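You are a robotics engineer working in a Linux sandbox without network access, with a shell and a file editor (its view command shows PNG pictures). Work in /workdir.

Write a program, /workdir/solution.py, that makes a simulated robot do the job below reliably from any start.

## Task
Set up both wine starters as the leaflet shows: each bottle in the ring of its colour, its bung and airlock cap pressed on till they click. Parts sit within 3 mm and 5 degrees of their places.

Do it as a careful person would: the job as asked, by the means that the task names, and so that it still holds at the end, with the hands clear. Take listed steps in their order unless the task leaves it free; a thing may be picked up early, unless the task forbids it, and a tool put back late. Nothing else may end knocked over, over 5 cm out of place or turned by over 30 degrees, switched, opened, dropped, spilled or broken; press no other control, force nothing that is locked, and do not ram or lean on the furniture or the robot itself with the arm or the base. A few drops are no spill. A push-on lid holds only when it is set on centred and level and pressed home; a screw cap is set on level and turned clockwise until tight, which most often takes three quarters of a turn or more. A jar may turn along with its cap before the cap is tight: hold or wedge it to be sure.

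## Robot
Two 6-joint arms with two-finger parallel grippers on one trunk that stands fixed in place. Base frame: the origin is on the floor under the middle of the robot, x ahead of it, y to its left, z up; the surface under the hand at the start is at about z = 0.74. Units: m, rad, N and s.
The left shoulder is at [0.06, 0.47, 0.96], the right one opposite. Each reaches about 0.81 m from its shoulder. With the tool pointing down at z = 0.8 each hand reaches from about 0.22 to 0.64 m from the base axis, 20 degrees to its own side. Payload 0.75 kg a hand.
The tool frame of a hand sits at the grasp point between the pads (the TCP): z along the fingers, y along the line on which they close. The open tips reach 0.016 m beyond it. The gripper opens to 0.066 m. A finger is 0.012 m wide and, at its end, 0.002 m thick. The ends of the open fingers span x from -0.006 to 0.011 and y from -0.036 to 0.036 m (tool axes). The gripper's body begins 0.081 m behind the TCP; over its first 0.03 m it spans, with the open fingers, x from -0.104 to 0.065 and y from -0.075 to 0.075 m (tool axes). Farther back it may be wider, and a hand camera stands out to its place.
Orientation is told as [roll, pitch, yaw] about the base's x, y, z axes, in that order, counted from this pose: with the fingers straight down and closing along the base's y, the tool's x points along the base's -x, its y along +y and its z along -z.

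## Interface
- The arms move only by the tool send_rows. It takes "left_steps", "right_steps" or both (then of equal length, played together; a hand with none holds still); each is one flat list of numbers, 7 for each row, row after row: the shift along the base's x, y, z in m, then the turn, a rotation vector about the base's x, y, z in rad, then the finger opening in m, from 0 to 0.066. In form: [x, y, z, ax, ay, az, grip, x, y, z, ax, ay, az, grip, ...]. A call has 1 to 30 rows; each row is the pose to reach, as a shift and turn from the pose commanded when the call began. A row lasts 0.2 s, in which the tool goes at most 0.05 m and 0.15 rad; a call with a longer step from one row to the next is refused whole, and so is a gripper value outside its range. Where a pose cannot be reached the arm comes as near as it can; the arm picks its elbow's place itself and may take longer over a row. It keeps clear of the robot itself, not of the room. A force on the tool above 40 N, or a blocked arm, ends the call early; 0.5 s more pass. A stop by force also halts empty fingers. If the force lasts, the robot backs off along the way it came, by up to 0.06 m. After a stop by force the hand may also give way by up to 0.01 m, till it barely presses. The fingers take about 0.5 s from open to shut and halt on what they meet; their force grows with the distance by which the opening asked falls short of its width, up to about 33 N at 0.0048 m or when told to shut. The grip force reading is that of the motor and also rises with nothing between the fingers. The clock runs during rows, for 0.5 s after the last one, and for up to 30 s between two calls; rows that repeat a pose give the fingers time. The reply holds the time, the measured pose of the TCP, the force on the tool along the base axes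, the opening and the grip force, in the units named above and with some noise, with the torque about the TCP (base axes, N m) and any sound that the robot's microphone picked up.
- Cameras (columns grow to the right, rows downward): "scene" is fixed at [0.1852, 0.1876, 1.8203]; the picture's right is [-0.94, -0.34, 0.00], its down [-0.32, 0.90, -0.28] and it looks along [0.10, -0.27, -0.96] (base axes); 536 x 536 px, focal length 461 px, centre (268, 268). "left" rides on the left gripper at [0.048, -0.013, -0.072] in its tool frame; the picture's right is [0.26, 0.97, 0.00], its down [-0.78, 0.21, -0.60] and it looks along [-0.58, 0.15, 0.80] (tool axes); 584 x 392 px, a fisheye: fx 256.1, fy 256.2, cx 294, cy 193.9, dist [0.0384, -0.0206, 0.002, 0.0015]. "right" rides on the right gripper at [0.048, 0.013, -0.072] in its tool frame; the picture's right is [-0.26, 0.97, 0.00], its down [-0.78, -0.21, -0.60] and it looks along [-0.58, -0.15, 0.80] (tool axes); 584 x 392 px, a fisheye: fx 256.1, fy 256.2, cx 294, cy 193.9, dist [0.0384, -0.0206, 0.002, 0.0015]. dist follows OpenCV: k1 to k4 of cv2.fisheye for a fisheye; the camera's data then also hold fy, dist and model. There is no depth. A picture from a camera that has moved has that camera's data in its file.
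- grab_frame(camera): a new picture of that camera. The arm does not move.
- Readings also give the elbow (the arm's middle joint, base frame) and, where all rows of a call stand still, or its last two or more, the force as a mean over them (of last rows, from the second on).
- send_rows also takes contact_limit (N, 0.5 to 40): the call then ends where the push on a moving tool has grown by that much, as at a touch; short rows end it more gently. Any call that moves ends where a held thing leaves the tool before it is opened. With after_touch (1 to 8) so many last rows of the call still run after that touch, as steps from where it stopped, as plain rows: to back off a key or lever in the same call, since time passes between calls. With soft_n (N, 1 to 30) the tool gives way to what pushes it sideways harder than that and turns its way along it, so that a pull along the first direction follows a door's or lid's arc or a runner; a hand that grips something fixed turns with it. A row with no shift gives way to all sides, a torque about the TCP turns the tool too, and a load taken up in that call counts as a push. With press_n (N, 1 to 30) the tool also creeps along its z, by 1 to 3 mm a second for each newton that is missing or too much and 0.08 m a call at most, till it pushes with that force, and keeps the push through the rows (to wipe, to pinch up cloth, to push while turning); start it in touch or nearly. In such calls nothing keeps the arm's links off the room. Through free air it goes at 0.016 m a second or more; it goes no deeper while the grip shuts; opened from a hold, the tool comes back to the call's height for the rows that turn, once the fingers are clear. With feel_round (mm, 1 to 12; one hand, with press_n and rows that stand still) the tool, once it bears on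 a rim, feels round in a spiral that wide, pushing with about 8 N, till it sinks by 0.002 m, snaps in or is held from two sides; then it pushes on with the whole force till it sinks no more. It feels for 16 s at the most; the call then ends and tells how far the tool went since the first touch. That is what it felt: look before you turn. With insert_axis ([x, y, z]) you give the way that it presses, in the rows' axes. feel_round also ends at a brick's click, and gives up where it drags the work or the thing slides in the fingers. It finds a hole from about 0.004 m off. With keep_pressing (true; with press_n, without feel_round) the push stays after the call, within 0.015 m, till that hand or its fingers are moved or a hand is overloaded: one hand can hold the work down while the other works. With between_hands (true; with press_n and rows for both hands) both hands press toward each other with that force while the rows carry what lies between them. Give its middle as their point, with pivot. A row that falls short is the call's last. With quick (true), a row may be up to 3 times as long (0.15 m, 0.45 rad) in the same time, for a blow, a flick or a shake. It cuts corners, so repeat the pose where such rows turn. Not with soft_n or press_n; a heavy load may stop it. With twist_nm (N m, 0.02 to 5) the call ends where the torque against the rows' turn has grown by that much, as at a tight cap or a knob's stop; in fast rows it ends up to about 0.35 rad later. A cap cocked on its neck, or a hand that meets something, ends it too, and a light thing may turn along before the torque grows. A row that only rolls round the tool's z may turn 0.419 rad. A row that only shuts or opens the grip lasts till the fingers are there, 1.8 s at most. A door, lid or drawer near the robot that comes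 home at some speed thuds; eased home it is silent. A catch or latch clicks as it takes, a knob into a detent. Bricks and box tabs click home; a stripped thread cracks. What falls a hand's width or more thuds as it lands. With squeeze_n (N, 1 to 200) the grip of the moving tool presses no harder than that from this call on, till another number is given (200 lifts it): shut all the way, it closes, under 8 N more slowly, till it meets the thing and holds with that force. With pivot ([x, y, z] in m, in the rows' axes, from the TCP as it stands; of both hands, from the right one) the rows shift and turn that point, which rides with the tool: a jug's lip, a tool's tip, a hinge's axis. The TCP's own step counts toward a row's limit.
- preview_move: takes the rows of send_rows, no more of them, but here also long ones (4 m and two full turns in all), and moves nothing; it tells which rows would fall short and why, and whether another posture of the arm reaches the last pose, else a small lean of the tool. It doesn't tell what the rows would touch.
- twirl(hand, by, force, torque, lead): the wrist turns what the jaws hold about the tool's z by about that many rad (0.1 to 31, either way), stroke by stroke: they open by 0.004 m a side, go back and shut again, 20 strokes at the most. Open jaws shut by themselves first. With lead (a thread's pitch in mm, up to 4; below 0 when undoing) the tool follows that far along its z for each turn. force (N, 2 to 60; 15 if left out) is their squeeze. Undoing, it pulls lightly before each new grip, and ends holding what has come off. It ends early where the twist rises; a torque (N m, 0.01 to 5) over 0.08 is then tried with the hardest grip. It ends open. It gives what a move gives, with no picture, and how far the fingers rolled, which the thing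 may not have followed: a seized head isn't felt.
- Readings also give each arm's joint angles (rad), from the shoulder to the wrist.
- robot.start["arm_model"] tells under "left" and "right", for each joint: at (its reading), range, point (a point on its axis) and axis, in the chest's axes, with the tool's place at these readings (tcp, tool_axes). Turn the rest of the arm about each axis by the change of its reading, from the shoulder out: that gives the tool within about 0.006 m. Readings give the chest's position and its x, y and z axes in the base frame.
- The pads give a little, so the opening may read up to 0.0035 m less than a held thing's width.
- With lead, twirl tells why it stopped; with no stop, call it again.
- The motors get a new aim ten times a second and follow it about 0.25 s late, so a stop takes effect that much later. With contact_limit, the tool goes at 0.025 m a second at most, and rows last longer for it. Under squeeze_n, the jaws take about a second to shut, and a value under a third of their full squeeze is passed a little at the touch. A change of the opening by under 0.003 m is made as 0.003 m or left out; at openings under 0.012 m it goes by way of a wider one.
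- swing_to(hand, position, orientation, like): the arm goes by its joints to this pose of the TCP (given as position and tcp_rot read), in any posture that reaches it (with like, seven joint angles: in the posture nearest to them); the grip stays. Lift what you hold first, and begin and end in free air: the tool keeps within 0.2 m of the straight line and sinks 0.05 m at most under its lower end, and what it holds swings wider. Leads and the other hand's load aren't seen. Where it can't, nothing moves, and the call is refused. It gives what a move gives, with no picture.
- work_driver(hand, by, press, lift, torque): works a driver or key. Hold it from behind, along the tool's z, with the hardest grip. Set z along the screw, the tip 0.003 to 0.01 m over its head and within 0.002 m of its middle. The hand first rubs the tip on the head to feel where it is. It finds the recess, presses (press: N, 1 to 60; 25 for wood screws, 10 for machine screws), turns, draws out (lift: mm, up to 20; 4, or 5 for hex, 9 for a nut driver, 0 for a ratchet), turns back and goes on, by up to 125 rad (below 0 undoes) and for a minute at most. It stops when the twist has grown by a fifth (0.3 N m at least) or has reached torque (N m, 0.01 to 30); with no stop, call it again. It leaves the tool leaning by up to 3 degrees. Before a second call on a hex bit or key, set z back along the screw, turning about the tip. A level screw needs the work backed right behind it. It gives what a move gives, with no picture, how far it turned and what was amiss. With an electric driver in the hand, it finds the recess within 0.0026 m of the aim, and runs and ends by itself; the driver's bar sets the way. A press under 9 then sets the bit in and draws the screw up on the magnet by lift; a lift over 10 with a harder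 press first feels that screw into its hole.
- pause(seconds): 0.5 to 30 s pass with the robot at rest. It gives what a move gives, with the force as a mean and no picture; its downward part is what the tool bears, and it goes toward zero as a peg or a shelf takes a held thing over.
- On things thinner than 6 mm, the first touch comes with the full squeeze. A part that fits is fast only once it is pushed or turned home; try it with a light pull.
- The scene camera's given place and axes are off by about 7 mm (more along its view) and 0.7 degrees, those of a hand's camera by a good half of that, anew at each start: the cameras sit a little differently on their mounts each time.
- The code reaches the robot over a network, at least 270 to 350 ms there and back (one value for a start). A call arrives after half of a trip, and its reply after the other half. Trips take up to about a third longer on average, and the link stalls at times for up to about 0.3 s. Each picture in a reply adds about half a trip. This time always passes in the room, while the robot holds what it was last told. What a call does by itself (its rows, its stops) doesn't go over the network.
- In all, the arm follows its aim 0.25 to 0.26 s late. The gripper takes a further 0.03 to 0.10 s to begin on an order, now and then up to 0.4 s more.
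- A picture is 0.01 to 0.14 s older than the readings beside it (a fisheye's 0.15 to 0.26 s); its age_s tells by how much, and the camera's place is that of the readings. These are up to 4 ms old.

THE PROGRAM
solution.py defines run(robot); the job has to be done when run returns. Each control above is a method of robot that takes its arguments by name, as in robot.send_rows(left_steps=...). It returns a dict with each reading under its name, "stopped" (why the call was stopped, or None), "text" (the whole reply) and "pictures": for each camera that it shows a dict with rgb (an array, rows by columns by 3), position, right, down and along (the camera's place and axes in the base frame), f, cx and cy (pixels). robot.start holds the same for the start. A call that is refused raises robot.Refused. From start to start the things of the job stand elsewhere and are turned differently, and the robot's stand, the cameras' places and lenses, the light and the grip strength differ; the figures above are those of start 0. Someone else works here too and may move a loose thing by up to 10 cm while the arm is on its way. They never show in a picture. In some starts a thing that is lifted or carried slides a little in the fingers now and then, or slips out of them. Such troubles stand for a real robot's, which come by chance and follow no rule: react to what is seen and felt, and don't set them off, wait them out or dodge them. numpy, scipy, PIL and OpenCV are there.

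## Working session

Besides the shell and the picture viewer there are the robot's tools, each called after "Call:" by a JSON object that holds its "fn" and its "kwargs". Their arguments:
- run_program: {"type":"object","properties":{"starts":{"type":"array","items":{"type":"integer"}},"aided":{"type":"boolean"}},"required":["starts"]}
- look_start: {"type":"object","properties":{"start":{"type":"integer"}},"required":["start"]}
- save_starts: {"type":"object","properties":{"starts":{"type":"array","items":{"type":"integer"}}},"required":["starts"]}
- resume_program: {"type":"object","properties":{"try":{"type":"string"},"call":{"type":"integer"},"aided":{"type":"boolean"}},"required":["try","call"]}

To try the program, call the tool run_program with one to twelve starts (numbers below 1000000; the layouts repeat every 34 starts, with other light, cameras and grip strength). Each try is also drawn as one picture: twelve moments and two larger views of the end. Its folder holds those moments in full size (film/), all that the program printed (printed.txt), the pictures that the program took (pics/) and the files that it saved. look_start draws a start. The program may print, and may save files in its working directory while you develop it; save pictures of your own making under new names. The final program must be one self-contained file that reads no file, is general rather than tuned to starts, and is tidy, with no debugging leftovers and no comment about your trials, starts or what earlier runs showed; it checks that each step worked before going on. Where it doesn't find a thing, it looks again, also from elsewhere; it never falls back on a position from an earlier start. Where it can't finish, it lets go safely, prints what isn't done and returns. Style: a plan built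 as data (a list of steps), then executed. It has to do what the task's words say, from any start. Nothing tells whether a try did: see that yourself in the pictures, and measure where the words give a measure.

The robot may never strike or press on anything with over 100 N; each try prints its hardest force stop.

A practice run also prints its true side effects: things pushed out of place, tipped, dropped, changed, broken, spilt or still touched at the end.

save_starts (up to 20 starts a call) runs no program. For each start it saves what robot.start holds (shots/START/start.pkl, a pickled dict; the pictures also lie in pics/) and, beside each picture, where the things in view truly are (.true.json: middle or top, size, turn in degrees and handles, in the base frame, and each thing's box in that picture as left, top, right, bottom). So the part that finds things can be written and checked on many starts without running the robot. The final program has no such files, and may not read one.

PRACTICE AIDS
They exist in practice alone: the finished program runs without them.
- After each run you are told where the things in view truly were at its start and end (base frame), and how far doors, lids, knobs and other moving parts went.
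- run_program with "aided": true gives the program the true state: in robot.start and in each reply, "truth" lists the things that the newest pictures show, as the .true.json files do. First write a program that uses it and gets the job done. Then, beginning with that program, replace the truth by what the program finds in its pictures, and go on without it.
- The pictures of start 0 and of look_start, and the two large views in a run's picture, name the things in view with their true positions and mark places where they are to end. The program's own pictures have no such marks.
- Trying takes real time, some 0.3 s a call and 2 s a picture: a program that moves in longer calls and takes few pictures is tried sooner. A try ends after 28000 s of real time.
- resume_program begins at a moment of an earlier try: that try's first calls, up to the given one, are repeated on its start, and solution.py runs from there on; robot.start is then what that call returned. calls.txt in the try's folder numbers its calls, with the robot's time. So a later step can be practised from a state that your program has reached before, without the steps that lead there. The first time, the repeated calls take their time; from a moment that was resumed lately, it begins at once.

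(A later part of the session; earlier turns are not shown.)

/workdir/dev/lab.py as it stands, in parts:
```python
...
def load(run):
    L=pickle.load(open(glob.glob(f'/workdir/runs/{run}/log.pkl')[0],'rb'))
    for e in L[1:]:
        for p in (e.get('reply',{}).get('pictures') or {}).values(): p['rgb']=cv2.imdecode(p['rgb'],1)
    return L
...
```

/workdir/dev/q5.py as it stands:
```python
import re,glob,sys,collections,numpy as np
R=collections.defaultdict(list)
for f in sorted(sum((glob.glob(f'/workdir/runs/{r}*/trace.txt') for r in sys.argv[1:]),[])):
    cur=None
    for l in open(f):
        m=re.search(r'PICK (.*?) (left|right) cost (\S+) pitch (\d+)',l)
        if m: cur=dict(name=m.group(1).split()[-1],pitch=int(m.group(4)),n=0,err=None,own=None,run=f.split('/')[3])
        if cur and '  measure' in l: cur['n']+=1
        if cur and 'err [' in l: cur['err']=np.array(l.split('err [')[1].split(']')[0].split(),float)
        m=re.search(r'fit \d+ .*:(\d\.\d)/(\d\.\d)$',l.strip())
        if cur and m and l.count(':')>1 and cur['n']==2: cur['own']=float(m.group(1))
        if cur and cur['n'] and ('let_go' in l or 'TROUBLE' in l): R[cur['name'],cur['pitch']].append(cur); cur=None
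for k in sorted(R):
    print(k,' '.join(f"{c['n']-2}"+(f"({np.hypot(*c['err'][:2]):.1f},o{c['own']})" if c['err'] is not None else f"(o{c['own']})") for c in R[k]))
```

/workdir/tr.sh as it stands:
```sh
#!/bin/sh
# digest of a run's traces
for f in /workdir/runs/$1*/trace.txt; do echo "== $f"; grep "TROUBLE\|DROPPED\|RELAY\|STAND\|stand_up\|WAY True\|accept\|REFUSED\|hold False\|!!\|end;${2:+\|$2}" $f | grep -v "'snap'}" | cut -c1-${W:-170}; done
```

Call:
{"fn": "run_program", "kwargs": {"starts": [2,5,8,10,14,16,19,25], "aided": true}}

```text
start 2: the program ran to its end; ended at 1056 s after 625 calls; force stops 0; side effects: none; picture: runs/029_start2/film.png
truly, at the start (base frame, m): bottle board middle [0.45, -0.039, 0.756], turned -90.0 degrees; plum starter bottle middle [0.576, -0.048, 0.819], turned -46.0 degrees; airlock middle [0.384, -0.244, 0.779], turned -25.0 degrees; airlock bell middle [0.295, -0.277, 0.755], turned -5.0 degrees; apple starter bottle middle [0.414, 0.367, 0.819], turned -13.0 degrees; airlock middle [0.236, -0.252, 0.779], turned 113.0 degrees; airlock bell middle [0.277, -0.144, 0.755], turned 39.0 degrees; bored bung middle [0.603, 0.137, 0.754], turned -8.0 degrees; airlock cap middle [0.396, -0.359, 0.746], turned 20.0 degrees; bored bung middle [0.29, 0.129, 0.754], turned 67.0 degrees; airlock cap middle [0.41, -0.446, 0.746], turned 136.0 degrees; drilled block middle [0.485, -0.325, 0.754], turned -90.0 degrees
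truly, at the end (base frame, m): bottle board middle [0.45, -0.039, 0.756], turned -90.0 degrees; plum starter bottle middle [0.454, 0.032, 0.833], turned -31.0 degrees; airlock middle [0.453, 0.031, 0.94], turned -110.0 degrees; airlock bell middle [0.455, -0.107, 0.951], turned -117.0 degrees; apple starter bottle middle [0.454, -0.108, 0.833], turned 56.0 degrees; airlock middle [0.454, -0.108, 0.94], turned 12.0 degrees; airlock bell middle [0.454, 0.029, 0.951], turned 81.0 degrees; bored bung middle [0.454, 0.032, 0.911], turned -3.0 degrees; airlock cap middle [0.453, 0.03, 0.977], turned 148.0 degrees; bored bung middle [0.454, -0.108, 0.91], turned 27.0 degrees; airlock cap middle [0.454, -0.108, 0.976], turned 58.0 degrees; drilled block middle [0.485, -0.325, 0.754], turned -90.0 degrees
Both wine starters are set up.

start 5: the program ran to its end; ended at 1050 s after 636 calls; force stops 0; side effects: none; picture: runs/029_start5/film.png
truly, at the start (base frame, m): bottle board middle [0.453, 0.029, 0.756], turned -89.0 degrees; plum starter bottle middle [0.368, 0.302, 0.819], turned 18.0 degrees; airlock middle [0.558, -0.121, 0.779], turned -160.0 degrees; airlock bell middle [0.302, -0.339, 0.755], turned -165.0 degrees; apple starter bottle middle [0.6, 0.017, 0.819], turned -158.0 degrees; airlock middle [0.428, -0.156, 0.779], turned 133.0 degrees; airlock bell middle [0.397, -0.316, 0.755], turned -112.0 degrees; bored bung middle [0.546, 0.264, 0.754], turned -89.0 degrees; airlock cap middle [0.318, -0.04, 0.746], turned 15.0 degrees; bored bung middle [0.29, 0.045, 0.754], turned 57.0 degrees; airlock cap middle [0.62, -0.193, 0.746], turned 48.0 degrees; drilled block middle [0.535, -0.275, 0.754], turned -90.0 degrees
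truly, at the end (base frame, m): bottle board middle [0.453, 0.029, 0.756], turned -89.0 degrees; plum starter bottle middle [0.456, 0.099, 0.833], turned -3.0 degrees; airlock middle [0.456, 0.098, 0.94], turned 167.0 degrees; airlock bell middle [0.461, -0.042, 0.952], turned 117.0 degrees; apple starter bottle middle [0.459, -0.041, 0.833], turned -137.0 degrees; airlock middle [0.459, -0.042, 0.941], turned 36.0 degrees; airlock bell middle [0.457, 0.098, 0.951], turned 9.0 degrees; bored bung middle [0.456, 0.099, 0.911], turned -30.0 degrees; airlock cap middle [0.456, 0.098, 0.976], turned 65.0 degrees; bored bung middle [0.459, -0.042, 0.911], turned 118.0 degrees; airlock cap middle [0.459, -0.043, 0.977], turned 90.0 degrees
Both wine starters are set up.

start 8: the program ran to its end; ended at 1079 s after 617 calls; force stops 0; side effects: none; picture: runs/029_start8/film.png
truly, at the start (base frame, m): bottle board middle [0.34, 0.018, 0.756], turned -94.0 degrees; plum starter bottle middle [0.531, 0.388, 0.819], turned -28.0 degrees; airlock middle [0.473, -0.145, 0.779], turned 73.0 degrees; airlock bell middle [0.264, -0.41, 0.755], turned 57.0 degrees; apple starter bottle middle [0.491, 0.212, 0.819], turned 163.0 degrees; airlock middle [0.485, 0.069, 0.779], turned -74.0 degrees; airlock bell middle [0.546, -0.425, 0.755], turned -66.0 degrees; bored bung middle [0.341, 0.264, 0.754], turned -4.0 degrees; airlock cap middle [0.263, -0.333, 0.746], turned 172.0 degrees; bored bung middle [0.214, 0.003, 0.754], turned -95.0 degrees; airlock cap middle [0.525, -0.262, 0.746], turned 149.0 degrees; drilled block middle [0.435, -0.275, 0.754], turned -90.0 degrees
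truly, at the end (base frame, m): bottle board middle [0.34, 0.018, 0.756], turned -94.0 degrees; plum starter bottle middle [0.348, 0.087, 0.833], turned -68.0 degrees; airlock middle [0.338, -0.052, 0.94], turned 123.0 degrees; airlock bell middle [0.35, 0.087, 0.951], turned -2.0 degrees; apple starter bottle middle [0.338, -0.053, 0.833], turned 134.0 degrees; airlock middle [0.348, 0.087, 0.94], turned -43.0 degrees; airlock bell middle [0.34, -0.051, 0.951], turned -107.0 degrees; bored bung middle [0.348, 0.087, 0.911], turned 95.0 degrees; airlock cap middle [0.338, -0.052, 0.976], turned 93.0 degrees; bored bung middle [0.338, -0.053, 0.911], turned 134.0 degrees; airlock cap middle [0.348, 0.086, 0.976], turned 100.0 degrees; drilled block middle [0.435, -0.275, 0.754], turned -90.0 degrees
Both wine starters are set up.

start 10: the program ran to its end; ended at 1016 s after 608 calls; force stops 0; side effects: none; picture: runs/029_start10/film.png
truly, at the start (base frame, m): bottle board middle [0.393, 0.014, 0.756], turned -82.0 degrees; plum starter bottle middle [0.534, 0.185, 0.819], turned 15.0 degrees; airlock middle [0.482, -0.169, 0.779], turned 176.0 degrees; airlock bell middle [0.267, -0.155, 0.755], turned 45.0 degrees; apple starter bottle middle [0.408, 0.32, 0.819], turned 12.0 degrees; airlock middle [0.307, -0.34, 0.779], turned 67.0 degrees; airlock bell middle [0.535, -0.091, 0.755], turned -53.0 degrees; bored bung middle [0.237, 0.29, 0.754], turned 102.0 degrees; airlock cap middle [0.219, 0.034, 0.746], turned 138.0 degrees; bored bung middle [0.245, 0.103, 0.754], turned -178.0 degrees; airlock cap middle [0.533, -0.325, 0.746], turned 47.0 degrees; drilled block middle [0.435, -0.275, 0.754], turned -90.0 degrees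; starters leaflet middle [0.71, -0.103, 0.873], turned -91.0 degrees
truly, at the end (base frame, m): bottle board middle [0.393, 0.014, 0.756], turned -82.0 degrees; plum starter bottle middle [0.388, 0.083, 0.833], turned -5.0 degrees; airlock middle [0.389, 0.083, 0.94], turned 127.0 degrees; airlock bell middle [0.408, -0.057, 0.951], turned -66.0 degrees; apple starter bottle middle [0.407, -0.056, 0.833], turned 2.0 degrees; airlock middle [0.406, -0.056, 0.94], turned -27.0 degrees; airlock bell middle [0.39, 0.082, 0.951], turned -85.0 degrees; bored bung middle [0.389, 0.083, 0.911], turned -147.0 degrees; airlock cap middle [0.389, 0.082, 0.977], turned -86.0 degrees; bored bung middle [0.407, -0.056, 0.911], turned -122.0 degrees; airlock cap middle [0.406, -0.057, 0.976], turned 122.0 degrees; drilled block middle [0.435, -0.275, 0.754], turned -90.0 degrees
Both wine starters are set up.

start 14: the program ran to its end; ended at 1306 s after 754 calls; force stops 0; side effects: none; picture: runs/029_start14/film.png
truly, at the start (base frame, m): bottle board middle [0.392, 0.056, 0.756], turned 103.0 degrees; plum starter bottle middle [0.615, 0.08, 0.819], turned 143.0 degrees; airlock middle [0.517, -0.14, 0.779], turned 125.0 degrees; airlock bell middle [0.287, -0.187, 0.755], turned -2.0 degrees; apple starter bottle middle [0.587, 0.197, 0.819], turned 170.0 degrees; airlock middle [0.65, -0.245, 0.779], turned 8.0 degrees; airlock bell middle [0.54, -0.069, 0.755], turned 173.0 degrees; bored bung middle [0.566, 0.282, 0.754], turned 134.0 degrees; airlock cap middle [0.365, -0.269, 0.746], turned 133.0 degrees; bored bung middle [0.443, 0.266, 0.754], turned -9.0 degrees; airlock cap middle [0.437, -0.416, 0.746], turned -97.0 degrees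; drilled block middle [0.535, -0.275, 0.754], turned -90.0 degrees
truly, at the end (base frame, m): bottle board middle [0.392, 0.055, 0.756], turned 103.0 degrees; plum starter bottle middle [0.403, -0.014, 0.833], turned 132.0 degrees; airlock middle [0.403, -0.015, 0.94], turned 144.0 degrees; airlock bell middle [0.404, -0.015, 0.951], turned -112.0 degrees; apple starter bottle middle [0.372, 0.122, 0.833], turned 150.0 degrees; airlock middle [0.373, 0.121, 0.94], turned -54.0 degrees; airlock bell middle [0.376, 0.122, 0.951], turned 157.0 degrees; bored bung middle [0.372, 0.122, 0.911], turned 53.0 degrees; airlock cap middle [0.374, 0.12, 0.977], turned -87.0 degrees; bored bung middle [0.403, -0.014, 0.91], turned 91.0 degrees; airlock cap middle [0.403, -0.015, 0.976], turned 74.0 degrees
Trouble with the airlock at the purple ring: the right arm was stopped in row 10 (right hand): the held thing left the tool; the commanded pose is now the measured one
Both wine starters are set up.

start 16: the program ran to its end; ended at 1084 s after 606 calls; force stops 0; side effects: none; picture: runs/029_start16/film.png
truly, at the start (base frame, m): bottle board middle [0.487, -0.082, 0.756], turned 3.0 degrees; plum starter bottle middle [0.296, 0.155, 0.819], turned 104.0 degrees; airlock middle [0.514, -0.377, 0.779], turned -170.0 degrees; airlock bell middle [0.29, -0.137, 0.755], turned -78.0 degrees; apple starter bottle middle [0.44, 0.268, 0.819], turned -139.0 degrees; airlock middle [0.369, -0.339, 0.779], turned 47.0 degrees; airlock bell middle [0.399, 0.032, 0.755], turned -29.0 degrees; bored bung middle [0.428, 0.094, 0.754], turned -92.0 degrees; airlock cap middle [0.241, -0.059, 0.746], turned 92.0 degrees; bored bung middle [0.495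, 0.039, 0.754], turned -143.0 degrees; airlock cap middle [0.236, -0.198, 0.746], turned 121.0 degrees; drilled block middle [0.485, -0.275, 0.754], turned -90.0 degrees
truly, at the end (base frame, m): bottle board middle [0.486, -0.082, 0.756], turned 3.0 degrees; plum starter bottle middle [0.415, -0.081, 0.833], turned 135.0 degrees; airlock middle [0.415, -0.081, 0.94], turned -68.0 degrees; airlock bell middle [0.416, -0.081, 0.951], turned -148.0 degrees; apple starter bottle middle [0.557, -0.075, 0.833], turned 81.0 degrees; airlock middle [0.557, -0.075, 0.94], turned -32.0 degrees; airlock bell middle [0.558, -0.073, 0.951], turned 11.0 degrees; bored bung middle [0.557, -0.075, 0.91], turned -93.0 degrees; airlock cap middle [0.557, -0.075, 0.976], turned 11.0 degrees; bored bung middle [0.415, -0.081, 0.91], turned -133.0 degrees; airlock cap middle [0.415, -0.081, 0.976], turned 11.0 degrees
Both wine starters are set up.

start 19: the program ran to its end; ended at 1040 s after 618 calls; force stops 0; side effects: none; picture: runs/029_start19/film.png
truly, at the start (base frame, m): bottle board middle [0.429, -0.007, 0.756], turned -91.0 degrees; plum starter bottle middle [0.386, 0.285, 0.819], turned -116.0 degrees; airlock middle [0.236, -0.244, 0.779], turned -47.0 degrees; airlock bell middle [0.558, -0.192, 0.755], turned -140.0 degrees; apple starter bottle middle [0.546, 0.18, 0.819], turned -92.0 degrees; airlock middle [0.458, -0.377, 0.779], turned 176.0 degrees; airlock bell middle [0.298, -0.059, 0.755], turned 79.0 degrees; bored bung middle [0.275, 0.16, 0.754], turned -79.0 degrees; airlock cap middle [0.54, -0.12, 0.746], turned 88.0 degrees; bored bung middle [0.53, 0.269, 0.754], turned -64.0 degrees; airlock cap middle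 [0.393, -0.334, 0.746], turned 104.0 degrees; drilled block middle [0.485, -0.275, 0.754], turned -90.0 degrees
truly, at the end (base frame, m): bottle board middle [0.429, -0.008, 0.756], turned -91.0 degrees; plum starter bottle middle [0.435, 0.062, 0.833], turned -126.0 degrees; airlock middle [0.435, 0.062, 0.94], turned -135.0 degrees; airlock bell middle [0.433, -0.076, 0.951], turned -99.0 degrees; apple starter bottle middle [0.432, -0.078, 0.833], turned -124.0 degrees; airlock middle [0.432, -0.077, 0.94], turned -74.0 degrees; airlock bell middle [0.436, 0.061, 0.951], turned 118.0 degrees; bored bung middle [0.432, -0.078, 0.911], turned -119.0 degrees; airlock cap middle [0.435, 0.061, 0.977], turned 38.0 degrees; bored bung middle [0.435, 0.062, 0.911], turned -174.0 degrees; airlock cap middle [0.432, -0.077, 0.976], turned -146.0 degrees
Both wine starters are set up.

start 25: the program ran to its end; ended at 1351 s after 785 calls; force stops 0; side effects: none; picture: runs/029_start25/film.png
truly, at the start (base frame, m): bottle board middle [0.417, 0.188, 0.756], turned -168.0 degrees; plum starter bottle middle [0.281, 0.509, 0.819], turned -58.0 degrees; airlock middle [0.51, -0.106, 0.779], turned -159.0 degrees; airlock bell middle [0.442, -0.049, 0.755], turned -107.0 degrees; apple starter bottle middle [0.278, 0.016, 0.819], turned 168.0 degrees; airlock middle [0.426, -0.189, 0.779], turned 116.0 degrees; airlock bell middle [0.5, -0.216, 0.755], turned 126.0 degrees; bored bung middle [0.314, 0.337, 0.754], turned -126.0 degrees; airlock cap middle [0.348, -0.071, 0.746], turned -95.0 degrees; bored bung middle [0.214, 0.4, 0.754], turned 170.0 degrees; airlock cap middle [0.592, -0.092, 0.746], turned -87.0 degrees; starters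 leaflet middle [0.58, 0.407, 0.873], turned -42.0 degrees; drilled block middle [0.608, 0.007, 0.754], turned -45.0 degrees
truly, at the end (base frame, m): bottle board middle [0.417, 0.188, 0.756], turned -168.0 degrees; plum starter bottle middle [0.486, 0.198, 0.833], turned 31.0 degrees; airlock middle [0.487, 0.198, 0.94], turned -95.0 degrees; airlock bell middle [0.489, 0.2, 0.951], turned -113.0 degrees; apple starter bottle middle [0.35, 0.169, 0.833], turned 178.0 degrees; airlock middle [0.35, 0.168, 0.94], turned 56.0 degrees; airlock bell middle [0.349, 0.168, 0.951], turned 76.0 degrees; bored bung middle [0.35, 0.168, 0.911], turned -37.0 degrees; airlock cap middle [0.487, 0.198, 0.976], turned -95.0 degrees; bored bung middle [0.486, 0.198, 0.911], turned -100.0 degrees; airlock cap middle [0.35, 0.168, 0.976], turned -37.0 degrees; starters leaflet middle [0.58, 0.407, 0.873], turned -42.0 degrees
Trouble with the bell at the purple ring: the bell is not where it was
Both wine starters are set up.
```

```bash
cd /workdir; ./tr.sh 029; python3 dev/q5.py 029 2>/dev/null | head -40 || true; cd dev; python3 q5.py 029 | head -40
```

```text
== /workdir/runs/029_start10/trace.txt
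[106 174s]   accept
[160 257s]   accept
[215 349s]   accept
[280 448s]   accept
[335 539s]   accept
[390 627s]   accept
[441 720s]   accept
[489 813s]   accept
[551 916s]   accept
[606 1005s]   accept
[608 1016s] end; cpu 34
== /workdir/runs/029_start14/trace.txt
[105 179s]   accept
[157 256s]   accept
[219 356s]   accept
[275 446s]   accept
[292 483s]    !! {'stopped': 'stopped in row 10 (right hand): the held thing left the tool; the commanded pose is now the measured one', 'stopped in row 10 (right hand)':
[293 484s] TROUBLE in advance : the right arm was stopped in row 10 (right hand): the held thing left the tool; the commanded pose is now the measured one
[295 485s]   hold False pad-on-part h56.9 r2.0 tilt1.1 gap0.0 
[401 668s]   accept
[402 674s]   move cost 9.5 RELAY to [260.  19. 758.] z0.0
[509 876s]   accept
[572 993s]   accept
[626 1087s]   accept
[686 1186s]   accept
[752 1294s]   accept
[754 1306s] end; cpu 56
== /workdir/runs/029_start16/trace.txt
[103 187s]   accept
[160 293s]   accept
[217 382s]   accept
[273 479s]   accept
[329 576s]   accept
[387 676s]   accept
[435 773s]   accept
[481 862s]   accept
[543 968s]   accept
[604 1072s]   accept
[606 1084s] end; cpu 33
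== /workdir/runs/029_start19/trace.txt
[107 180s]   accept
[159 263s]   accept
[218 361s]   accept
[278 459s]   accept
[340 559s]   accept
[397 654s]   accept
[457 762s]   accept
[508 852s]   accept
[562 938s]   accept
[616 1030s]   accept
[618 1040s] end; cpu 32
== /workdir/runs/029_start2/trace.txt
[106 180s]   accept
[163 280s]   accept
[226 376s]   accept
[284 471s]   accept
[338 561s]   accept
[401 661s]   accept
[453 758s]   accept
[505 857s]   accept
[567 952s]   accept
[623 1045s]   accept
[625 1056s] end; cpu 32
== /workdir/runs/029_start25/trace.txt
[111 196s]   accept
[163 274s]   accept
[215 361s]   accept
[278 470s]   accept
[279 477s]   move cost 0.3 RELAY to [380.  10. 740.] z1.0
[367 624s]   accept
[484 807s]   accept
[497 839s] TROUBLE in find_again : the bell is not where it was
[605 1037s]   accept
[665 1144s]   accept
[722 1234s]   accept
[783 1340s]   accept
[785 1351s] end; cpu 46
== /workdir/runs/029_start5/trace.txt
[106 178s]   accept
[158 255s]   accept
[213 346s]   accept
[268 432s]   accept
[330 532s]   accept
[387 624s]   accept
[452 742s]   accept
[518 855s]   accept
[580 952s]   accept
[634 1039s]   accept
[636 1050s] end; cpu 32
== /workdir/runs/029_start8/trace.txt
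[106 190s]   accept
[157 274s]   accept
[211 369s]   accept
[271 477s]   accept
[334 582s]   accept
[390 675s]   accept
[451 786s]   accept
[505 884s]   accept
[559 972s]   accept
[615 1068s]   accept
[617 1079s] end; cpu 35
('airlock', 27) 1(1.9,o0.7) 1(0.9,o1.2) 1(0.9,o1.3) 1(2.1,o0.9) 1(1.8,o1.0) 1(0.4,o1.0) 1(1.4,o1.1) 1(1.4,o1.2) 1(1.5,o1.0)
('airlock', 35) 1(1.5,o1.1) 1(0.7,o1.0) 1(1.1,o1.0)
('airlock', 44) 1(1.0,o1.4) 1(0.9,o1.4)
('airlock', 55) 5(3.0,o1.1)
('airlock', 65) 1(2.2,o1.3)
('bell', 27) 1(0.4,o1.5)
('bell', 35) 1(1.6,o1.2) 1(0.4,o1.5) 1(0.9,o1.4) 1(0.8,o1.5) 1(0.3,o1.3) 1(0.1,o1.4) 1(0.9,o1.4) 1(1.0,o1.6) 1(1.0,o1.6)
('bell', 44) 1(0.6,o1.4) 1(0.6,o1.3) 1(0.4,o1.1) 1(1.0,o1.2)
('bell', 55) 1(2.4,o1.0) 1(1.2,o1.6)
('bottle', 18) 1(o1.9) 1(o1.7) 1(o1.9) 1(o1.7) 1(o1.5) 1(o1.6) 1(o1.6) 1(o1.7)
('bottle', 27) 1(o0.5)
('bottle', 35) 1(o0.0) 1(o0.5) 1(o0.0) 1(o0.0)
('bottle', 44) 1(o0.0) 1(o0.0)
('bottle', 65) 1(o0.0)
('bung', 18) 1(0.6,o1.7)
('bung', 35) 1(0.2,o2.0) 1(1.3,o2.0) 1(1.1,o2.2) 1(0.7,o2.4) 1(0.6,o1.9) 1(0.5,o2.1) 1(0.6,o2.2) 1(0.9,o2.5) 1(0.9,o2.1) 1(1.0,o2.2) 1(0.7,o2.3) 1(1.3,o2.3) 1(1.0,o2.5) 1(0.7,o2.3)
('bung', 40) 1(1.1,o1.7)
('cap', 18) 1(1.1,o0.0)
('cap', 27) 1(0.3,o0.0)
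('cap', 35) 1(1.1,o0.0) 1(1.2,o0.0) 1(0.6,o0.0) 1(1.0,o0.0) 1(0.8,o0.0) 1(0.8,o0.0) 1(0.5,o0.0) 1(0.7,o0.0) 1(0.6,o0.0) 1(0.8,o0.0)
('cap', 44) 1(0.3,o0.4) 1(0.1,o0.1) 1(0.7,o0.0)
('cap', 55) 1(0.2,o0.0)
('airlock', 27) 1(1.9,o0.7) 1(0.9,o1.2) 1(0.9,o1.3) 1(2.1,o0.9) 1(1.8,o1.0) 1(0.4,o1.0) 1(1.4,o1.1) 1(1.4,o1.2) 1(1.5,o1.0)
('airlock', 35) 1(1.5,o1.1) 1(0.7,o1.0) 1(1.1,o1.0)
('airlock', 44) 1(1.0,o1.4) 1(0.9,o1.4)
('airlock', 55) 5(3.0,o1.1)
('airlock', 65) 1(2.2,o1.3)
('bell', 27) 1(0.4,o1.5)
('bell', 35) 1(1.6,o1.2) 1(0.4,o1.5) 1(0.9,o1.4) 1(0.8,o1.5) 1(0.3,o1.3) 1(0.1,o1.4) 1(0.9,o1.4) 1(1.0,o1.6) 1(1.0,o1.6)
('bell', 44) 1(0.6,o1.4) 1(0.6,o1.3) 1(0.4,o1.1) 1(1.0,o1.2)
('bell', 55) 1(2.4,o1.0) 1(1.2,o1.6)
('bottle', 18) 1(o1.9) 1(o1.7) 1(o1.9) 1(o1.7) 1(o1.5) 1(o1.6) 1(o1.6) 1(o1.7)
('bottle', 27) 1(o0.5)
('bottle', 35) 1(o0.0) 1(o0.5) 1(o0.0) 1(o0.0)
('bottle', 44) 1(o0.0) 1(o0.0)
('bottle', 65) 1(o0.0)
('bung', 18) 1(0.6,o1.7)
('bung', 35) 1(0.2,o2.0) 1(1.3,o2.0) 1(1.1,o2.2) 1(0.7,o2.4) 1(0.6,o1.9) 1(0.5,o2.1) 1(0.6,o2.2) 1(0.9,o2.5) 1(0.9,o2.1) 1(1.0,o2.2) 1(0.7,o2.3) 1(1.3,o2.3) 1(1.0,o2.5) 1(0.7,o2.3)
('bung', 40) 1(1.1,o1.7)
('cap', 18) 1(1.1,o0.0)
('cap', 27) 1(0.3,o0.0)
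('cap', 35) 1(1.1,o0.0) 1(1.2,o0.0) 1(0.6,o0.0) 1(1.0,o0.0) 1(0.8,o0.0) 1(0.8,o0.0) 1(0.5,o0.0) 1(0.7,o0.0) 1(0.6,o0.0) 1(0.8,o0.0)
('cap', 44) 1(0.3,o0.4) 1(0.1,o0.1) 1(0.7,o0.0)
('cap', 55) 1(0.2,o0.0)
```

```bash
cd /workdir/dev; cat > b1.py <<'EOF'
import pickle,glob,sys,numpy as np,re
np.set_printoptions(precision=1,suppress=True,linewidth=200)
for f in sorted(glob.glob('/workdir/runs/02[2-9]*/log.pkl')+glob.glob('/workdir/runs/03*/log.pkl')):
    L=pickle.load(open(f,'rb'))
    last=[e for e in L if e.get('reply',{}).get('truth')]
    if not last: continue
    seq={}
    for i,e in enumerate(L):
        T=e.get('reply',{}).get('truth') or []
        for b in T:
            if b['name']=='airlock bell' and b['centre'][2]>0.94:
                for a in T:
                    if a['name']=='airlock' and a['centre'][2]>.93 and np.hypot(*(np.array(a['centre'])-b['centre'])[:2])<.01:
                        key=round(a['centre'][1]/.05),round(a['centre'][0]/.05)
                        d=(np.array(b['centre'])-a['centre'])*1e3
                        seq.setdefault(key,[]).append((i,d,b.get('tilt'),a.get('tilt')))
    for k,s in seq.items():
        home=[x for x in s if x[1][2]<14]
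        pre=[x for x in s if x[1][2]>=14]
        if home: print(f.split('/')[-2],k,'pre',pre[-1][1] if pre else '', 'first',home[0][1],home[0][2],'last',home[-1][1],home[-1][2],home[-1][3],'r %.1f'%np.hypot(*home[-1][1][:2]))
EOF
python3 b1.py; python3 - <<'EOF'
import pickle
L=pickle.load(open('/workdir/runs/029_start14/log.pkl','rb'))
e=[e for e in L if e.get('reply',{}).get('truth')][-1]
for t in e['reply']['truth']: print(t)
EOF
```

```text
022_start0 (-2, 7) pre [ 0. -1. 37.] first [ 1.  0. 11.] 0 last [ 1.  0. 11.] 0 0 r 1.0
022_start0 (0, 9) pre [ 1. -1. 35.] first [ 1. -1. 11.] 0 last [ 1. -1. 11.] 0 0 r 1.4
022_start1 (1, 11) pre [ 2.  1. 37.] first [ 2.  0. 11.] 1 last [ 2.  1. 11.] 1 1 r 2.2
022_start1 (-2, 10) pre [ 0.  0. 36.] first [ 1.  0. 11.] 0 last [ 2.  1. 11.] 0 0 r 2.2
024_start11 (-1, 10) pre [ 1.  0. 35.] first [ 2.  0. 11.] 1 last [ 1.  1. 11.] 0 0 r 1.4
024_start11 (-1, 7) pre [ 1. -1. 39.] first [ 0. -2. 11.] 1 last [-2.  0. 11.] 0 0 r 2.0
024_start12 (0, 9) pre [ 0.  0. 39.] first [ 1.  0. 11.] 0 last [ 2.  2. 11.] 0 0 r 2.8
024_start12 (1, 12) pre [ 0.  0. 39.] first [ 1.  0. 11.] 1 last [ 0.  0. 11.] 0 0 r 0.0
024_start13 (0, 9) pre [ 1.  0. 37.] first [ 2. -2. 11.] 1 last [ 1. -2. 11.] 0 0 r 2.2
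024_start13 (-2, 9) pre [ 1.  1. 35.] first [ 2.  1. 11.] 1 last [ 3.  2. 11.] 1 1 r 3.6
024_start3 (-2, 11) pre [ 1.  1. 38.] first [ 2.  2. 11.] 1 last [ 1.  3. 11.] 0 0 r 3.2
024_start3 (1, 11) pre [ 0.  0. 34.] first [ 1. -1. 11.] 0 last [ 0. -1. 11.] 0 0 r 1.0
024_start4 (2, 10) pre [ 1. -1. 35.] first [ 1. -1. 11.] 1 last [ 0. -3. 11.] 1 1 r 3.0
024_start4 (-1, 10) pre [ 2.  1. 36.] first [-2.  0. 11.] 2 last [-2.  0. 11.] 1 1 r 2.0
024_start6 (-1, 12) pre [ 1.  0. 37.] first [ 2.  1. 11.] 0 last [ 2.  2. 11.] 0 0 r 2.8
024_start6 (0, 9) pre [ 1. -2. 36.] first [ 1. -2. 11.] 3 last [ 2. -2. 11.] 2 2 r 2.8
024_start7 (1, 11) pre [ 0.  0. 35.] first [ 1. -1. 11.] 1 last [-1. -3. 11.] 0 0 r 3.2
024_start7 (-2, 10) pre [ 0.  0. 37.] first [ 1.  1. 11.] 1 last [ 1.  2. 11.] 1 1 r 2.2
024_start9 (-1, 11) pre [ 1.  0. 36.] first [ 2.  1. 11.] 0 last [ 2.  1. 11.] 0 0 r 2.2
024_start9 (-1, 8) pre [ 0.  0. 35.] first [ 3. -2. 11.] 1 last [ 2. -2. 11.] 0 0 r 2.8
025_start11 (-1, 10) pre [ 0.  1. 34.] first [ 1.  1. 11.] 0 last [ 0.  1. 11.] 0 0 r 1.0
025_start11 (-6, 8) pre  first [ 1.  1. 11.] 1 last [ 1.  2. 12.] 2 2 r 2.2
027_start15 (-2, 12) pre [ 0.  1. 38.] first [ 1.  2. 11.] 0 last [ 1.  1. 11.] 0 0 r 1.4
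027_start15 (0, 10) pre [ 1. -1. 36.] first [ 2. -3. 11.] 0 last [ 0. -2. 11.] 0 0 r 2.0
027_start17 (-1, 8) pre [ 0. -1. 35.] first [ 1. -1. 10.] 1 last [ 0.  2. 11.] 1 1 r 2.0
027_start17 (-1, 11) pre [-1.  2. 35.] first [-2.  3. 11.] 0 last [-3.  1. 11.] 0 0 r 3.2
027_start18 (2, 9) pre [ 0.  0. 37.] first [ 1. -1. 11.] 1 last [ 1. -1. 11.] 1 1 r 1.4
027_start18 (-1, 8) pre [ 1.  0. 36.] first [ 2.  2. 11.] 1 last [ 2.  2. 11.] 1 1 r 2.8
027_start20 (2, 8) pre [ 0. -1. 37.] first [ 1. -1. 11.] 1 last [ 1.  0. 11.] 1 1 r 1.0
027_start20 (0, 9) pre [ 0. -1. 34.] first [ 0. -1. 11.] 1 last [ 0. -1. 11.] 0 0 r 1.0
027_start21 (-1, 9) pre [ 1.  0. 38.] first [ 1. -1. 11.] 0 last [ 1.  0. 11.] 0 0 r 1.0
027_start21 (-2, 12) pre [-1.  1. 35.] first [-1.  0. 11.] 1 last [-1. -1. 11.] 0 0 r 1.4
027_start23 (2, 10) pre [ 0.  0. 35.] first [ 0. -1. 11.] 0 last [ 0. -1. 11.] 0 0 r 1.0
027_start23 (2, 12) pre [ 2. -1. 37.] first [ 3. -1. 10.] 2 last [ 2.  0. 11.] 0 0 r 2.0
027_start32 (-1, 9) pre [-1. -1. 36.] first [-1. -2. 11.] 1 last [-1. -2. 11.] 1 1 r 2.2
027_start32 (-3, 9) pre [ 1. -1. 36.] first [ 2.  0. 11.] 0 last [ 1. -1. 11.] 0 0 r 1.4
028_start22 (-1, 9) pre [ 0.  0. 36.] first [ 2.  1. 11.] 0 last [ 2.  1. 11.] 0 0 r 2.2
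028_start22 (0, 7) pre [ 1. -1. 35.] first [ 0.  2. 11.] 1 last [ 0.  2. 11.] 1 1 r 2.0
028_start24 (2, 9) pre [ 1. -3. 36.] first [ 1. -3. 11.] 0 last [ 1. -2. 11.] 0 0 r 2.2
028_start24 (-1, 9) pre [ 2. -2. 37.] first [-2.  0. 12.] 1 last [-3.  1. 11.] 1 1 r 3.2
028_start28 (-1, 8) pre [ 0. -1. 36.] first [ 0. -1. 11.] 1 last [ 0.  0. 11.] 0 0 r 0.0
028_start28 (1, 7) pre [ 0.  0. 36.] first [ 1.  0. 11.] 1 last [ 1.  1. 12.] 0 0 r 1.4
028_start30 (-1, 5) pre [ 1. -1. 37.] first [ 2.  0. 11.] 1 last [ 2.  0. 11.] 1 1 r 2.0
028_start30 (-1, 8) pre [ 1.  1. 37.] first [ 1.  1. 11.] 1 last [ 1.  1. 11.] 1 1 r 1.4
029_start10 (2, 8) pre [ 1. -1. 35.] first [ 2. -1. 11.] 1 last [ 1. -1. 11.] 1 1 r 1.4
029_start10 (-1, 8) pre [-1. -2. 35.] first [ 1.  0. 11.] 1 last [ 2. -1. 11.] 1 1 r 2.2
029_start14 (0, 8) pre [ 1.  0. 37.] first [ 1. -1. 11.] 0 last [ 1.  0. 11.] 0 0 r 1.0
029_start14 (2, 7) pre [ 1.  0. 35.] first [ 2.  1. 11.] 2 last [ 3.  1. 11.] 1 1 r 3.2
029_start16 (-2, 8) pre [ 0. -1. 36.] first [ 1. -1. 11.] 1 last [ 1.  0. 11.] 0 0 r 1.0
029_start16 (-1, 11) pre [ 1.  1. 38.] first [ 1.  2. 11.] 0 last [ 1.  2. 11.] 0 0 r 2.2
029_start16 (-2, 11) pre  first [ 1.  3. 11.] 0 last [ 1.  3. 11.] 0 0 r 3.2
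029_start19 (1, 9) pre [ 1. -1. 37.] first [ 1. -1. 11.] 2 last [ 1. -1. 11.] 1 1 r 1.4
029_start19 (-2, 9) pre [ 1.  1. 37.] first [ 1.  2. 11.] 1 last [ 1.  1. 11.] 0 0 r 1.4
029_start2 (1, 9) pre [ 0. -2. 32.] first [ 0. -1. 11.] 1 last [ 1. -2. 11.] 1 1 r 2.2
029_start2 (-2, 9) pre [ 1.  1. 34.] first [ 2.  2. 10.] 1 last [ 1.  1. 11.] 0 0 r 1.4
029_start25 (4, 10) pre [ 2.  1. 38.] first [ 3.  1. 11.] 2 last [ 2.  2. 11.] 1 1 r 2.8
029_start25 (3, 7) pre [-2.  0. 38.] first [-1. -1. 11.] 1 last [-1.  0. 11.] 1 1 r 1.0
029_start5 (2, 9) pre [ 1. -1. 36.] first [ 2. -1. 10.] 1 last [ 1.  0. 11.] 0 0 r 1.0
029_start5 (-1, 9) pre [ 2. -1. 34.] first [ 3. -1. 11.] 2 last [ 2.  0. 11.] 1 1 r 2.0
029_start8 (2, 7) pre [ 2.  0. 37.] first [ 3.  1. 11.] 1 last [ 2.  0. 11.] 1 1 r 2.0
029_start8 (-1, 7) pre [ 1.  0. 36.] first [ 2.  1. 11.] 1 last [ 2.  1. 11.] 0 0 r 2.2
{'name': 'bottle board', 'centre': [0.392, 0.055, 0.756], 'size': [0.27, 0.12, 0.032], 'yaw': 103.0, 'tilt': 0, 'foot_top_z': [0.74, 0.772]}
{'name': 'plum starter bottle', 'centre': [0.403, -0.014, 0.833], 'size': [0.068, 0.068, 0.158], 'yaw': 132.0, 'tilt': 0, 'foot_top_z': [0.754, 0.912]}
{'name': 'airlock', 'centre': [0.403, -0.015, 0.94], 'size': [0.035, 0.035, 0.078], 'yaw': 144.0, 'tilt': 0, 'foot_top_z': [0.901, 0.979]}
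{'name': 'airlock bell', 'centre': [0.404, -0.015, 0.951], 'size': [0.022, 0.022, 0.03], 'yaw': -112.0, 'tilt': 0, 'foot_top_z': [0.936, 0.966]}
{'name': 'apple starter bottle', 'centre': [0.372, 0.122, 0.833], 'size': [0.068, 0.068, 0.158], 'yaw': 150.0, 'tilt': 0, 'foot_top_z': [0.754, 0.912]}
{'name': 'airlock', 'centre': [0.373, 0.121, 0.94], 'size': [0.035, 0.035, 0.078], 'yaw': -54.0, 'tilt': 1, 'foot_top_z': [0.901, 0.98]}
{'name': 'airlock bell', 'centre': [0.376, 0.122, 0.951], 'size': [0.022, 0.022, 0.03], 'yaw': 157.0, 'tilt': 1, 'foot_top_z': [0.936, 0.967]}
{'name': 'bored bung', 'centre': [0.372, 0.122, 0.911], 'size': [0.039, 0.037, 0.029], 'yaw': 53.0, 'tilt': 1, 'foot_top_z': [0.896, 0.926]}
{'name': 'airlock cap', 'centre': [0.374, 0.12, 0.977], 'size': [0.043, 0.043, 0.012], 'yaw': -87.0, 'tilt': 1, 'foot_top_z': [0.97, 0.983]}
{'name': 'bored bung', 'centre': [0.403, -0.014, 0.91], 'size': [0.039, 0.037, 0.029], 'yaw': 91.0, 'tilt': 0, 'foot_top_z': [0.896, 0.925]}
{'name': 'airlock cap', 'centre': [0.403, -0.015, 0.976], 'size': [0.043, 0.043, 0.012], 'yaw': 74.0, 'tilt': 0, 'foot_top_z': [0.97, 0.982]}
```

```bash
cd /workdir/dev; cat > b2.py <<'EOF'
import pickle,glob,sys,numpy as np,re
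np.set_printoptions(precision=0,suppress=True,linewidth=200)
for r in sys.argv[1:]:
    f=f'/workdir/runs/{r}/log.pkl'
    L=pickle.load(open(f,'rb'))
    tr={}
    for l in open(f.replace('log.pkl','trace.txt')):
        m=re.match(r'\[(\d+) \d+s\]\s+(.*)',l)
        if m and not m.group(2).startswith('fit'): tr.setdefault(int(m.group(1)),[]).append(m.group(2)[:60])
    seq={}
    for i,e in enumerate(L):
        T=e.get('reply',{}).get('truth') or []
        for b in T:
            if b['name']=='airlock bell' and b['centre'][2]>0.94:
                for a in T:
                    if a['name']=='airlock' and a['centre'][2]>.93 and np.hypot(*(np.array(a['centre'])-b['centre'])[:2])<.01:
                        key=next((k for k in seq if np.hypot(*(np.array(k)-a['centre'][:2]))<.02),tuple(a['centre'][:2]))
                        d=(np.array(b['centre'])-a['centre'])*1e3
                        seq.setdefault(key,[]).append((i,d,np.array(a['centre'][:2])*1e3-np.array(key)*1e3,b['tilt'],a['tilt'],b['yaw']))
    for k,s in seq.items():
        print('==',r,k); last=None
        for i,d,a,bt,at,yaw in s:
            if d[2]<42 and (last is None or np.abs(np.r_[d,a,yaw/3]-last).max()>.5):
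                print(i,d,'airlock',a,'tilts',bt,at,'yaw',yaw,'|'.join(tr.get(i,[]))[:110]); last=np.r_[d,a,yaw/3]
EOF
python3 b2.py 024_start7 027_start17 024_start13
```

```text
== 024_start7 (0.558, 0.035)
428 [ 1. -1. 38.] airlock [0. 0.] tilts 1 1 yaw -100.0 
429 [ 0.  0. 35.] airlock [0. 0.] tilts 1 1 yaw -100.0 step [-0.  -0.3 59.9] ang0.6 load 0 fz 3 gap 21.6|let_go
430 [ 1. -1. 11.] airlock [0. 0.] tilts 1 1 yaw -100.0 
546 [-1. -2. 11.] airlock [-1.  0.] tilts 3 1 yaw -100.0 step [-1.  -0.1 71.9] ang1.3 load 0 fz 3 gap 42.1|finish
549 [-1. -2. 11.] airlock [0. 0.] tilts 1 1 yaw -98.0 step [ 0.9 -0.8 70.1] ang0.6 load -3 fz 6 gap 41.4
553 [-1. -2. 11.] airlock [0. 1.] tilts 1 1 yaw -98.0 !! {'heard': 'snap'}|step [-0.3  0.9 67.7] ang1.0 load -15 fz 20 gap 41.6|let_go
554 [-1. -3. 11.] airlock [0. 1.] tilts 1 1 yaw -98.0 
== 024_start7 (0.508, -0.092)
480 [ 1.  1. 37.] airlock [0. 0.] tilts 3 1 yaw 108.0 
481 [ 0. -1. 34.] airlock [0. 0.] tilts 3 1 yaw 108.0 step [-0.1 -1.3 59. ] ang0.7 load 0 fz 0 gap 21.6
482 [-1.  0. 34.] airlock [0. 0.] tilts 3 1 yaw 107.0 step [-1.6 -0.6 58.9] ang0.9 load 0 fz -4 gap 21.6
483 [ 0.  1. 36.] airlock [0. 0.] tilts 3 1 yaw 108.0 step [-0.6  1.1 60.7] ang0.4 load 0 fz -4 gap 21.6
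484 [ 1.  1. 36.] airlock [0. 0.] tilts 3 1 yaw 108.0 step [ 1.   0.5 60.5] ang0.3 load 0 fz 3 gap 21.6
485 [-1.  0. 34.] airlock [0. 0.] tilts 3 1 yaw 108.0 step [-0.9  0.3 58.6] ang0.6 load 0 fz 1 gap 21.6
486 [ 0. -1. 34.] airlock [0. 0.] tilts 3 1 yaw 107.0 step [-0.1 -0.8 58.8] ang0.5 load 0 fz -2 gap 21.6
487 [ 2.  0. 38.] airlock [0. 0.] tilts 2 1 yaw 108.0 step [ 2.2 -0.2 62.3] ang0.4 load 0 fz -0 gap 21.6
488 [-1. -1. 32.] airlock [0. 0.] tilts 3 1 yaw 108.0 step [-0.8 -0.6 56.9] ang0.2 load 0 fz 4 gap 21.6
489 [ 1.  1. 33.] airlock [0. 0.] tilts 2 1 yaw 108.0 step [ 0.5  0.5 57.9] ang0.3 load 0 fz -2 gap 21.6
490 [-1. -1. 35.] airlock [0. 0.] tilts 3 1 yaw 108.0 step [-1.2 -0.8 59.1] ang0.1 load 0 fz -5 gap 21.6
491 [ 0.  0. 37.] airlock [0. 0.] tilts 2 1 yaw 108.0 step [ 0.4  0.1 61.2] ang0.4 load 0 fz -4 gap 21.6|let_go
492 [ 1.  1. 11.] airlock [0. 0.] tilts 1 1 yaw 108.0 
603 [ 0.  1. 11.] airlock [0. 0.] tilts 1 1 yaw 108.0 press
604 [ 1.  2. 11.] airlock [0. 0.] tilts 2 2 yaw 108.0 step [ 0.1  1.  70.5] ang0.5 load 0 fz 5 gap 41.4
605 [ 0.  2. 11.] airlock [1. 0.] tilts 2 1 yaw 108.0 step [ 1.1  0.6 70. ] ang0.3 load 0 fz 6 gap 41.4
606 [ 1.  2. 11.] airlock [0. 0.] tilts 2 1 yaw 108.0 step [ 0.4 -0.  69.7] ang0.4 load -3 fz 5 gap 41.4
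610 [ 1.  2. 12.] airlock [0. 0.] tilts 2 1 yaw 108.0 step [-0.  -0.  69.3] ang0.3 load -15 fz 17 gap 41.4
612 [ 1.  2. 11.] airlock [0. 0.] tilts 2 1 yaw 108.0 
== 027_start17 (0.415, -0.062)
428 [ 0. -1. 36.] airlock [0. 0.] tilts 2 1 yaw 4.0 
429 [ 1.  1. 37.] airlock [0. 0.] tilts 2 1 yaw 4.0 step [ 0.6  1.6 62.1] ang0.2 load 0 fz 5 gap 22.0
430 [-1. -1. 34.] airlock [0. 0.] tilts 2 1 yaw 4.0 step [-1.2  0.3 59.3] ang0.3 load 0 fz 2 gap 22.0
431 [ 0. -1. 35.] airlock [0. 0.] tilts 2 1 yaw 4.0 step [-0.4 -0.4 59.6] ang0.4 load 0 fz -4 gap 22.0|let_go
432 [ 1. -1. 10.] airlock [0. 0.] tilts 1 1 yaw 4.0 
551 [ 0.  2. 11.] airlock [0. 0.] tilts 1 1 yaw 3.0 press
== 027_start17 (0.554, -0.059)
487 [ 1.  2. 40.] airlock [0. 0.] tilts 4 0 yaw -129.0 
488 [ 0.  1. 36.] airlock [0. 0.] tilts 4 0 yaw -129.0 step [ 0.7  0.2 60. ] ang0.1 load 0 fz 4 gap 21.7
489 [-1.  2. 35.] airlock [0. 0.] tilts 4 0 yaw -130.0 step [-0.1  0.6 58.8] ang0.4 load 0 fz 1 gap 21.7|let_go
490 [-2.  3. 11.] airlock [0. 0.] tilts 0 0 yaw -130.0 
611 [-3.  1. 11.] airlock [0. 0.] tilts 2 0 yaw -130.0 step [-0.6 -0.3 71. ] ang1.1 load 0 fz 4 gap 41.4
612 [-3.  1. 11.] airlock [0. 1.] tilts 0 0 yaw -130.0 step [-0.4  0.1 70.8] ang1.0 load 0 fz 4 gap 41.4
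615 [-3.  1. 11.] airlock [0. 0.] tilts 0 0 yaw -130.0 !! {'heard': 'snap'}|step [ 0.3 -0.6 69.3] ang0.9 load -9 fz 8 gap 41.4|let_go
== 024_start13 (0.431, 0.024)
549 [ 2.  0. 38.] airlock [0. 0.] tilts 2 1 yaw 58.0 
550 [ 1.  0. 37.] airlock [0. 0.] tilts 2 1 yaw 59.0 step [-0.1  0.3 60.9] ang0.3 load 0 fz 2 gap 21.8|let_go
551 [ 2. -2. 11.] airlock [0. 0.] tilts 1 1 yaw 59.0 
751 [ 1. -1. 11.] airlock [1. 0.] tilts 2 0 yaw 59.0 press
752 [ 2. -2. 11.] airlock [0. 0.] tilts 1 1 yaw 59.0 step [-0.3 -0.2 69.8] ang1.1 load 0 fz -2 gap 42.0
758 [ 2. -2. 11.] airlock [-1.  1.] tilts 1 1 yaw 58.0 !! {'heard': 'snap'}|step [-1.1  1.  67.4] ang1.4 load -18 fz 17 gap 42.0|let_go
759 [ 1. -2. 11.] airlock [0. 1.] tilts 1 1 yaw 58.0 
== 024_start13 (0.448, -0.114)
600 [ 2.  0. 39.] airlock [0. 0.] tilts 3 1 yaw -75.0 
601 [ 1.  1. 35.] airlock [0. 0.] tilts 4 1 yaw -75.0 step [-0.1 -0.1 59.4] ang0.5 load 0 fz 2 gap 22.1|let_go
602 [ 2.  1. 11.] airlock [0. 0.] tilts 1 1 yaw -75.0 
805 [ 2.  1. 11.] airlock [0. 1.] tilts 2 2 yaw -75.0 step [ 1.4  0.7 77.2] ang0.4 load 0 fz 6 gap 42.4
806 [ 2.  2. 11.] airlock [0. 0.] tilts 7 2 yaw -75.0 step [-0.4  0.8 72. ] ang1.1 load 0 fz 3 gap 42.4|finish
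807 [ 3.  2. 10.] airlock [0. 0.] tilts 2 2 yaw -74.0 press
808 [ 3.  2. 11.] airlock [0. 0.] tilts 3 3 yaw -74.0 step [ 0.8  0.4 71.7] ang0.9 load 0 fz 4 gap 42.0
809 [ 3.  2. 11.] airlock [1. 0.] tilts 3 3 yaw -74.0 step [ 1.6  0.7 71.4] ang0.7 load -3 fz 9 gap 42.0
810 [ 3.  2. 11.] airlock [0. 0.] tilts 2 2 yaw -74.0 step [ 0.3  0.2 70. ] ang0.6 load -6 fz 9 gap 42.0
```

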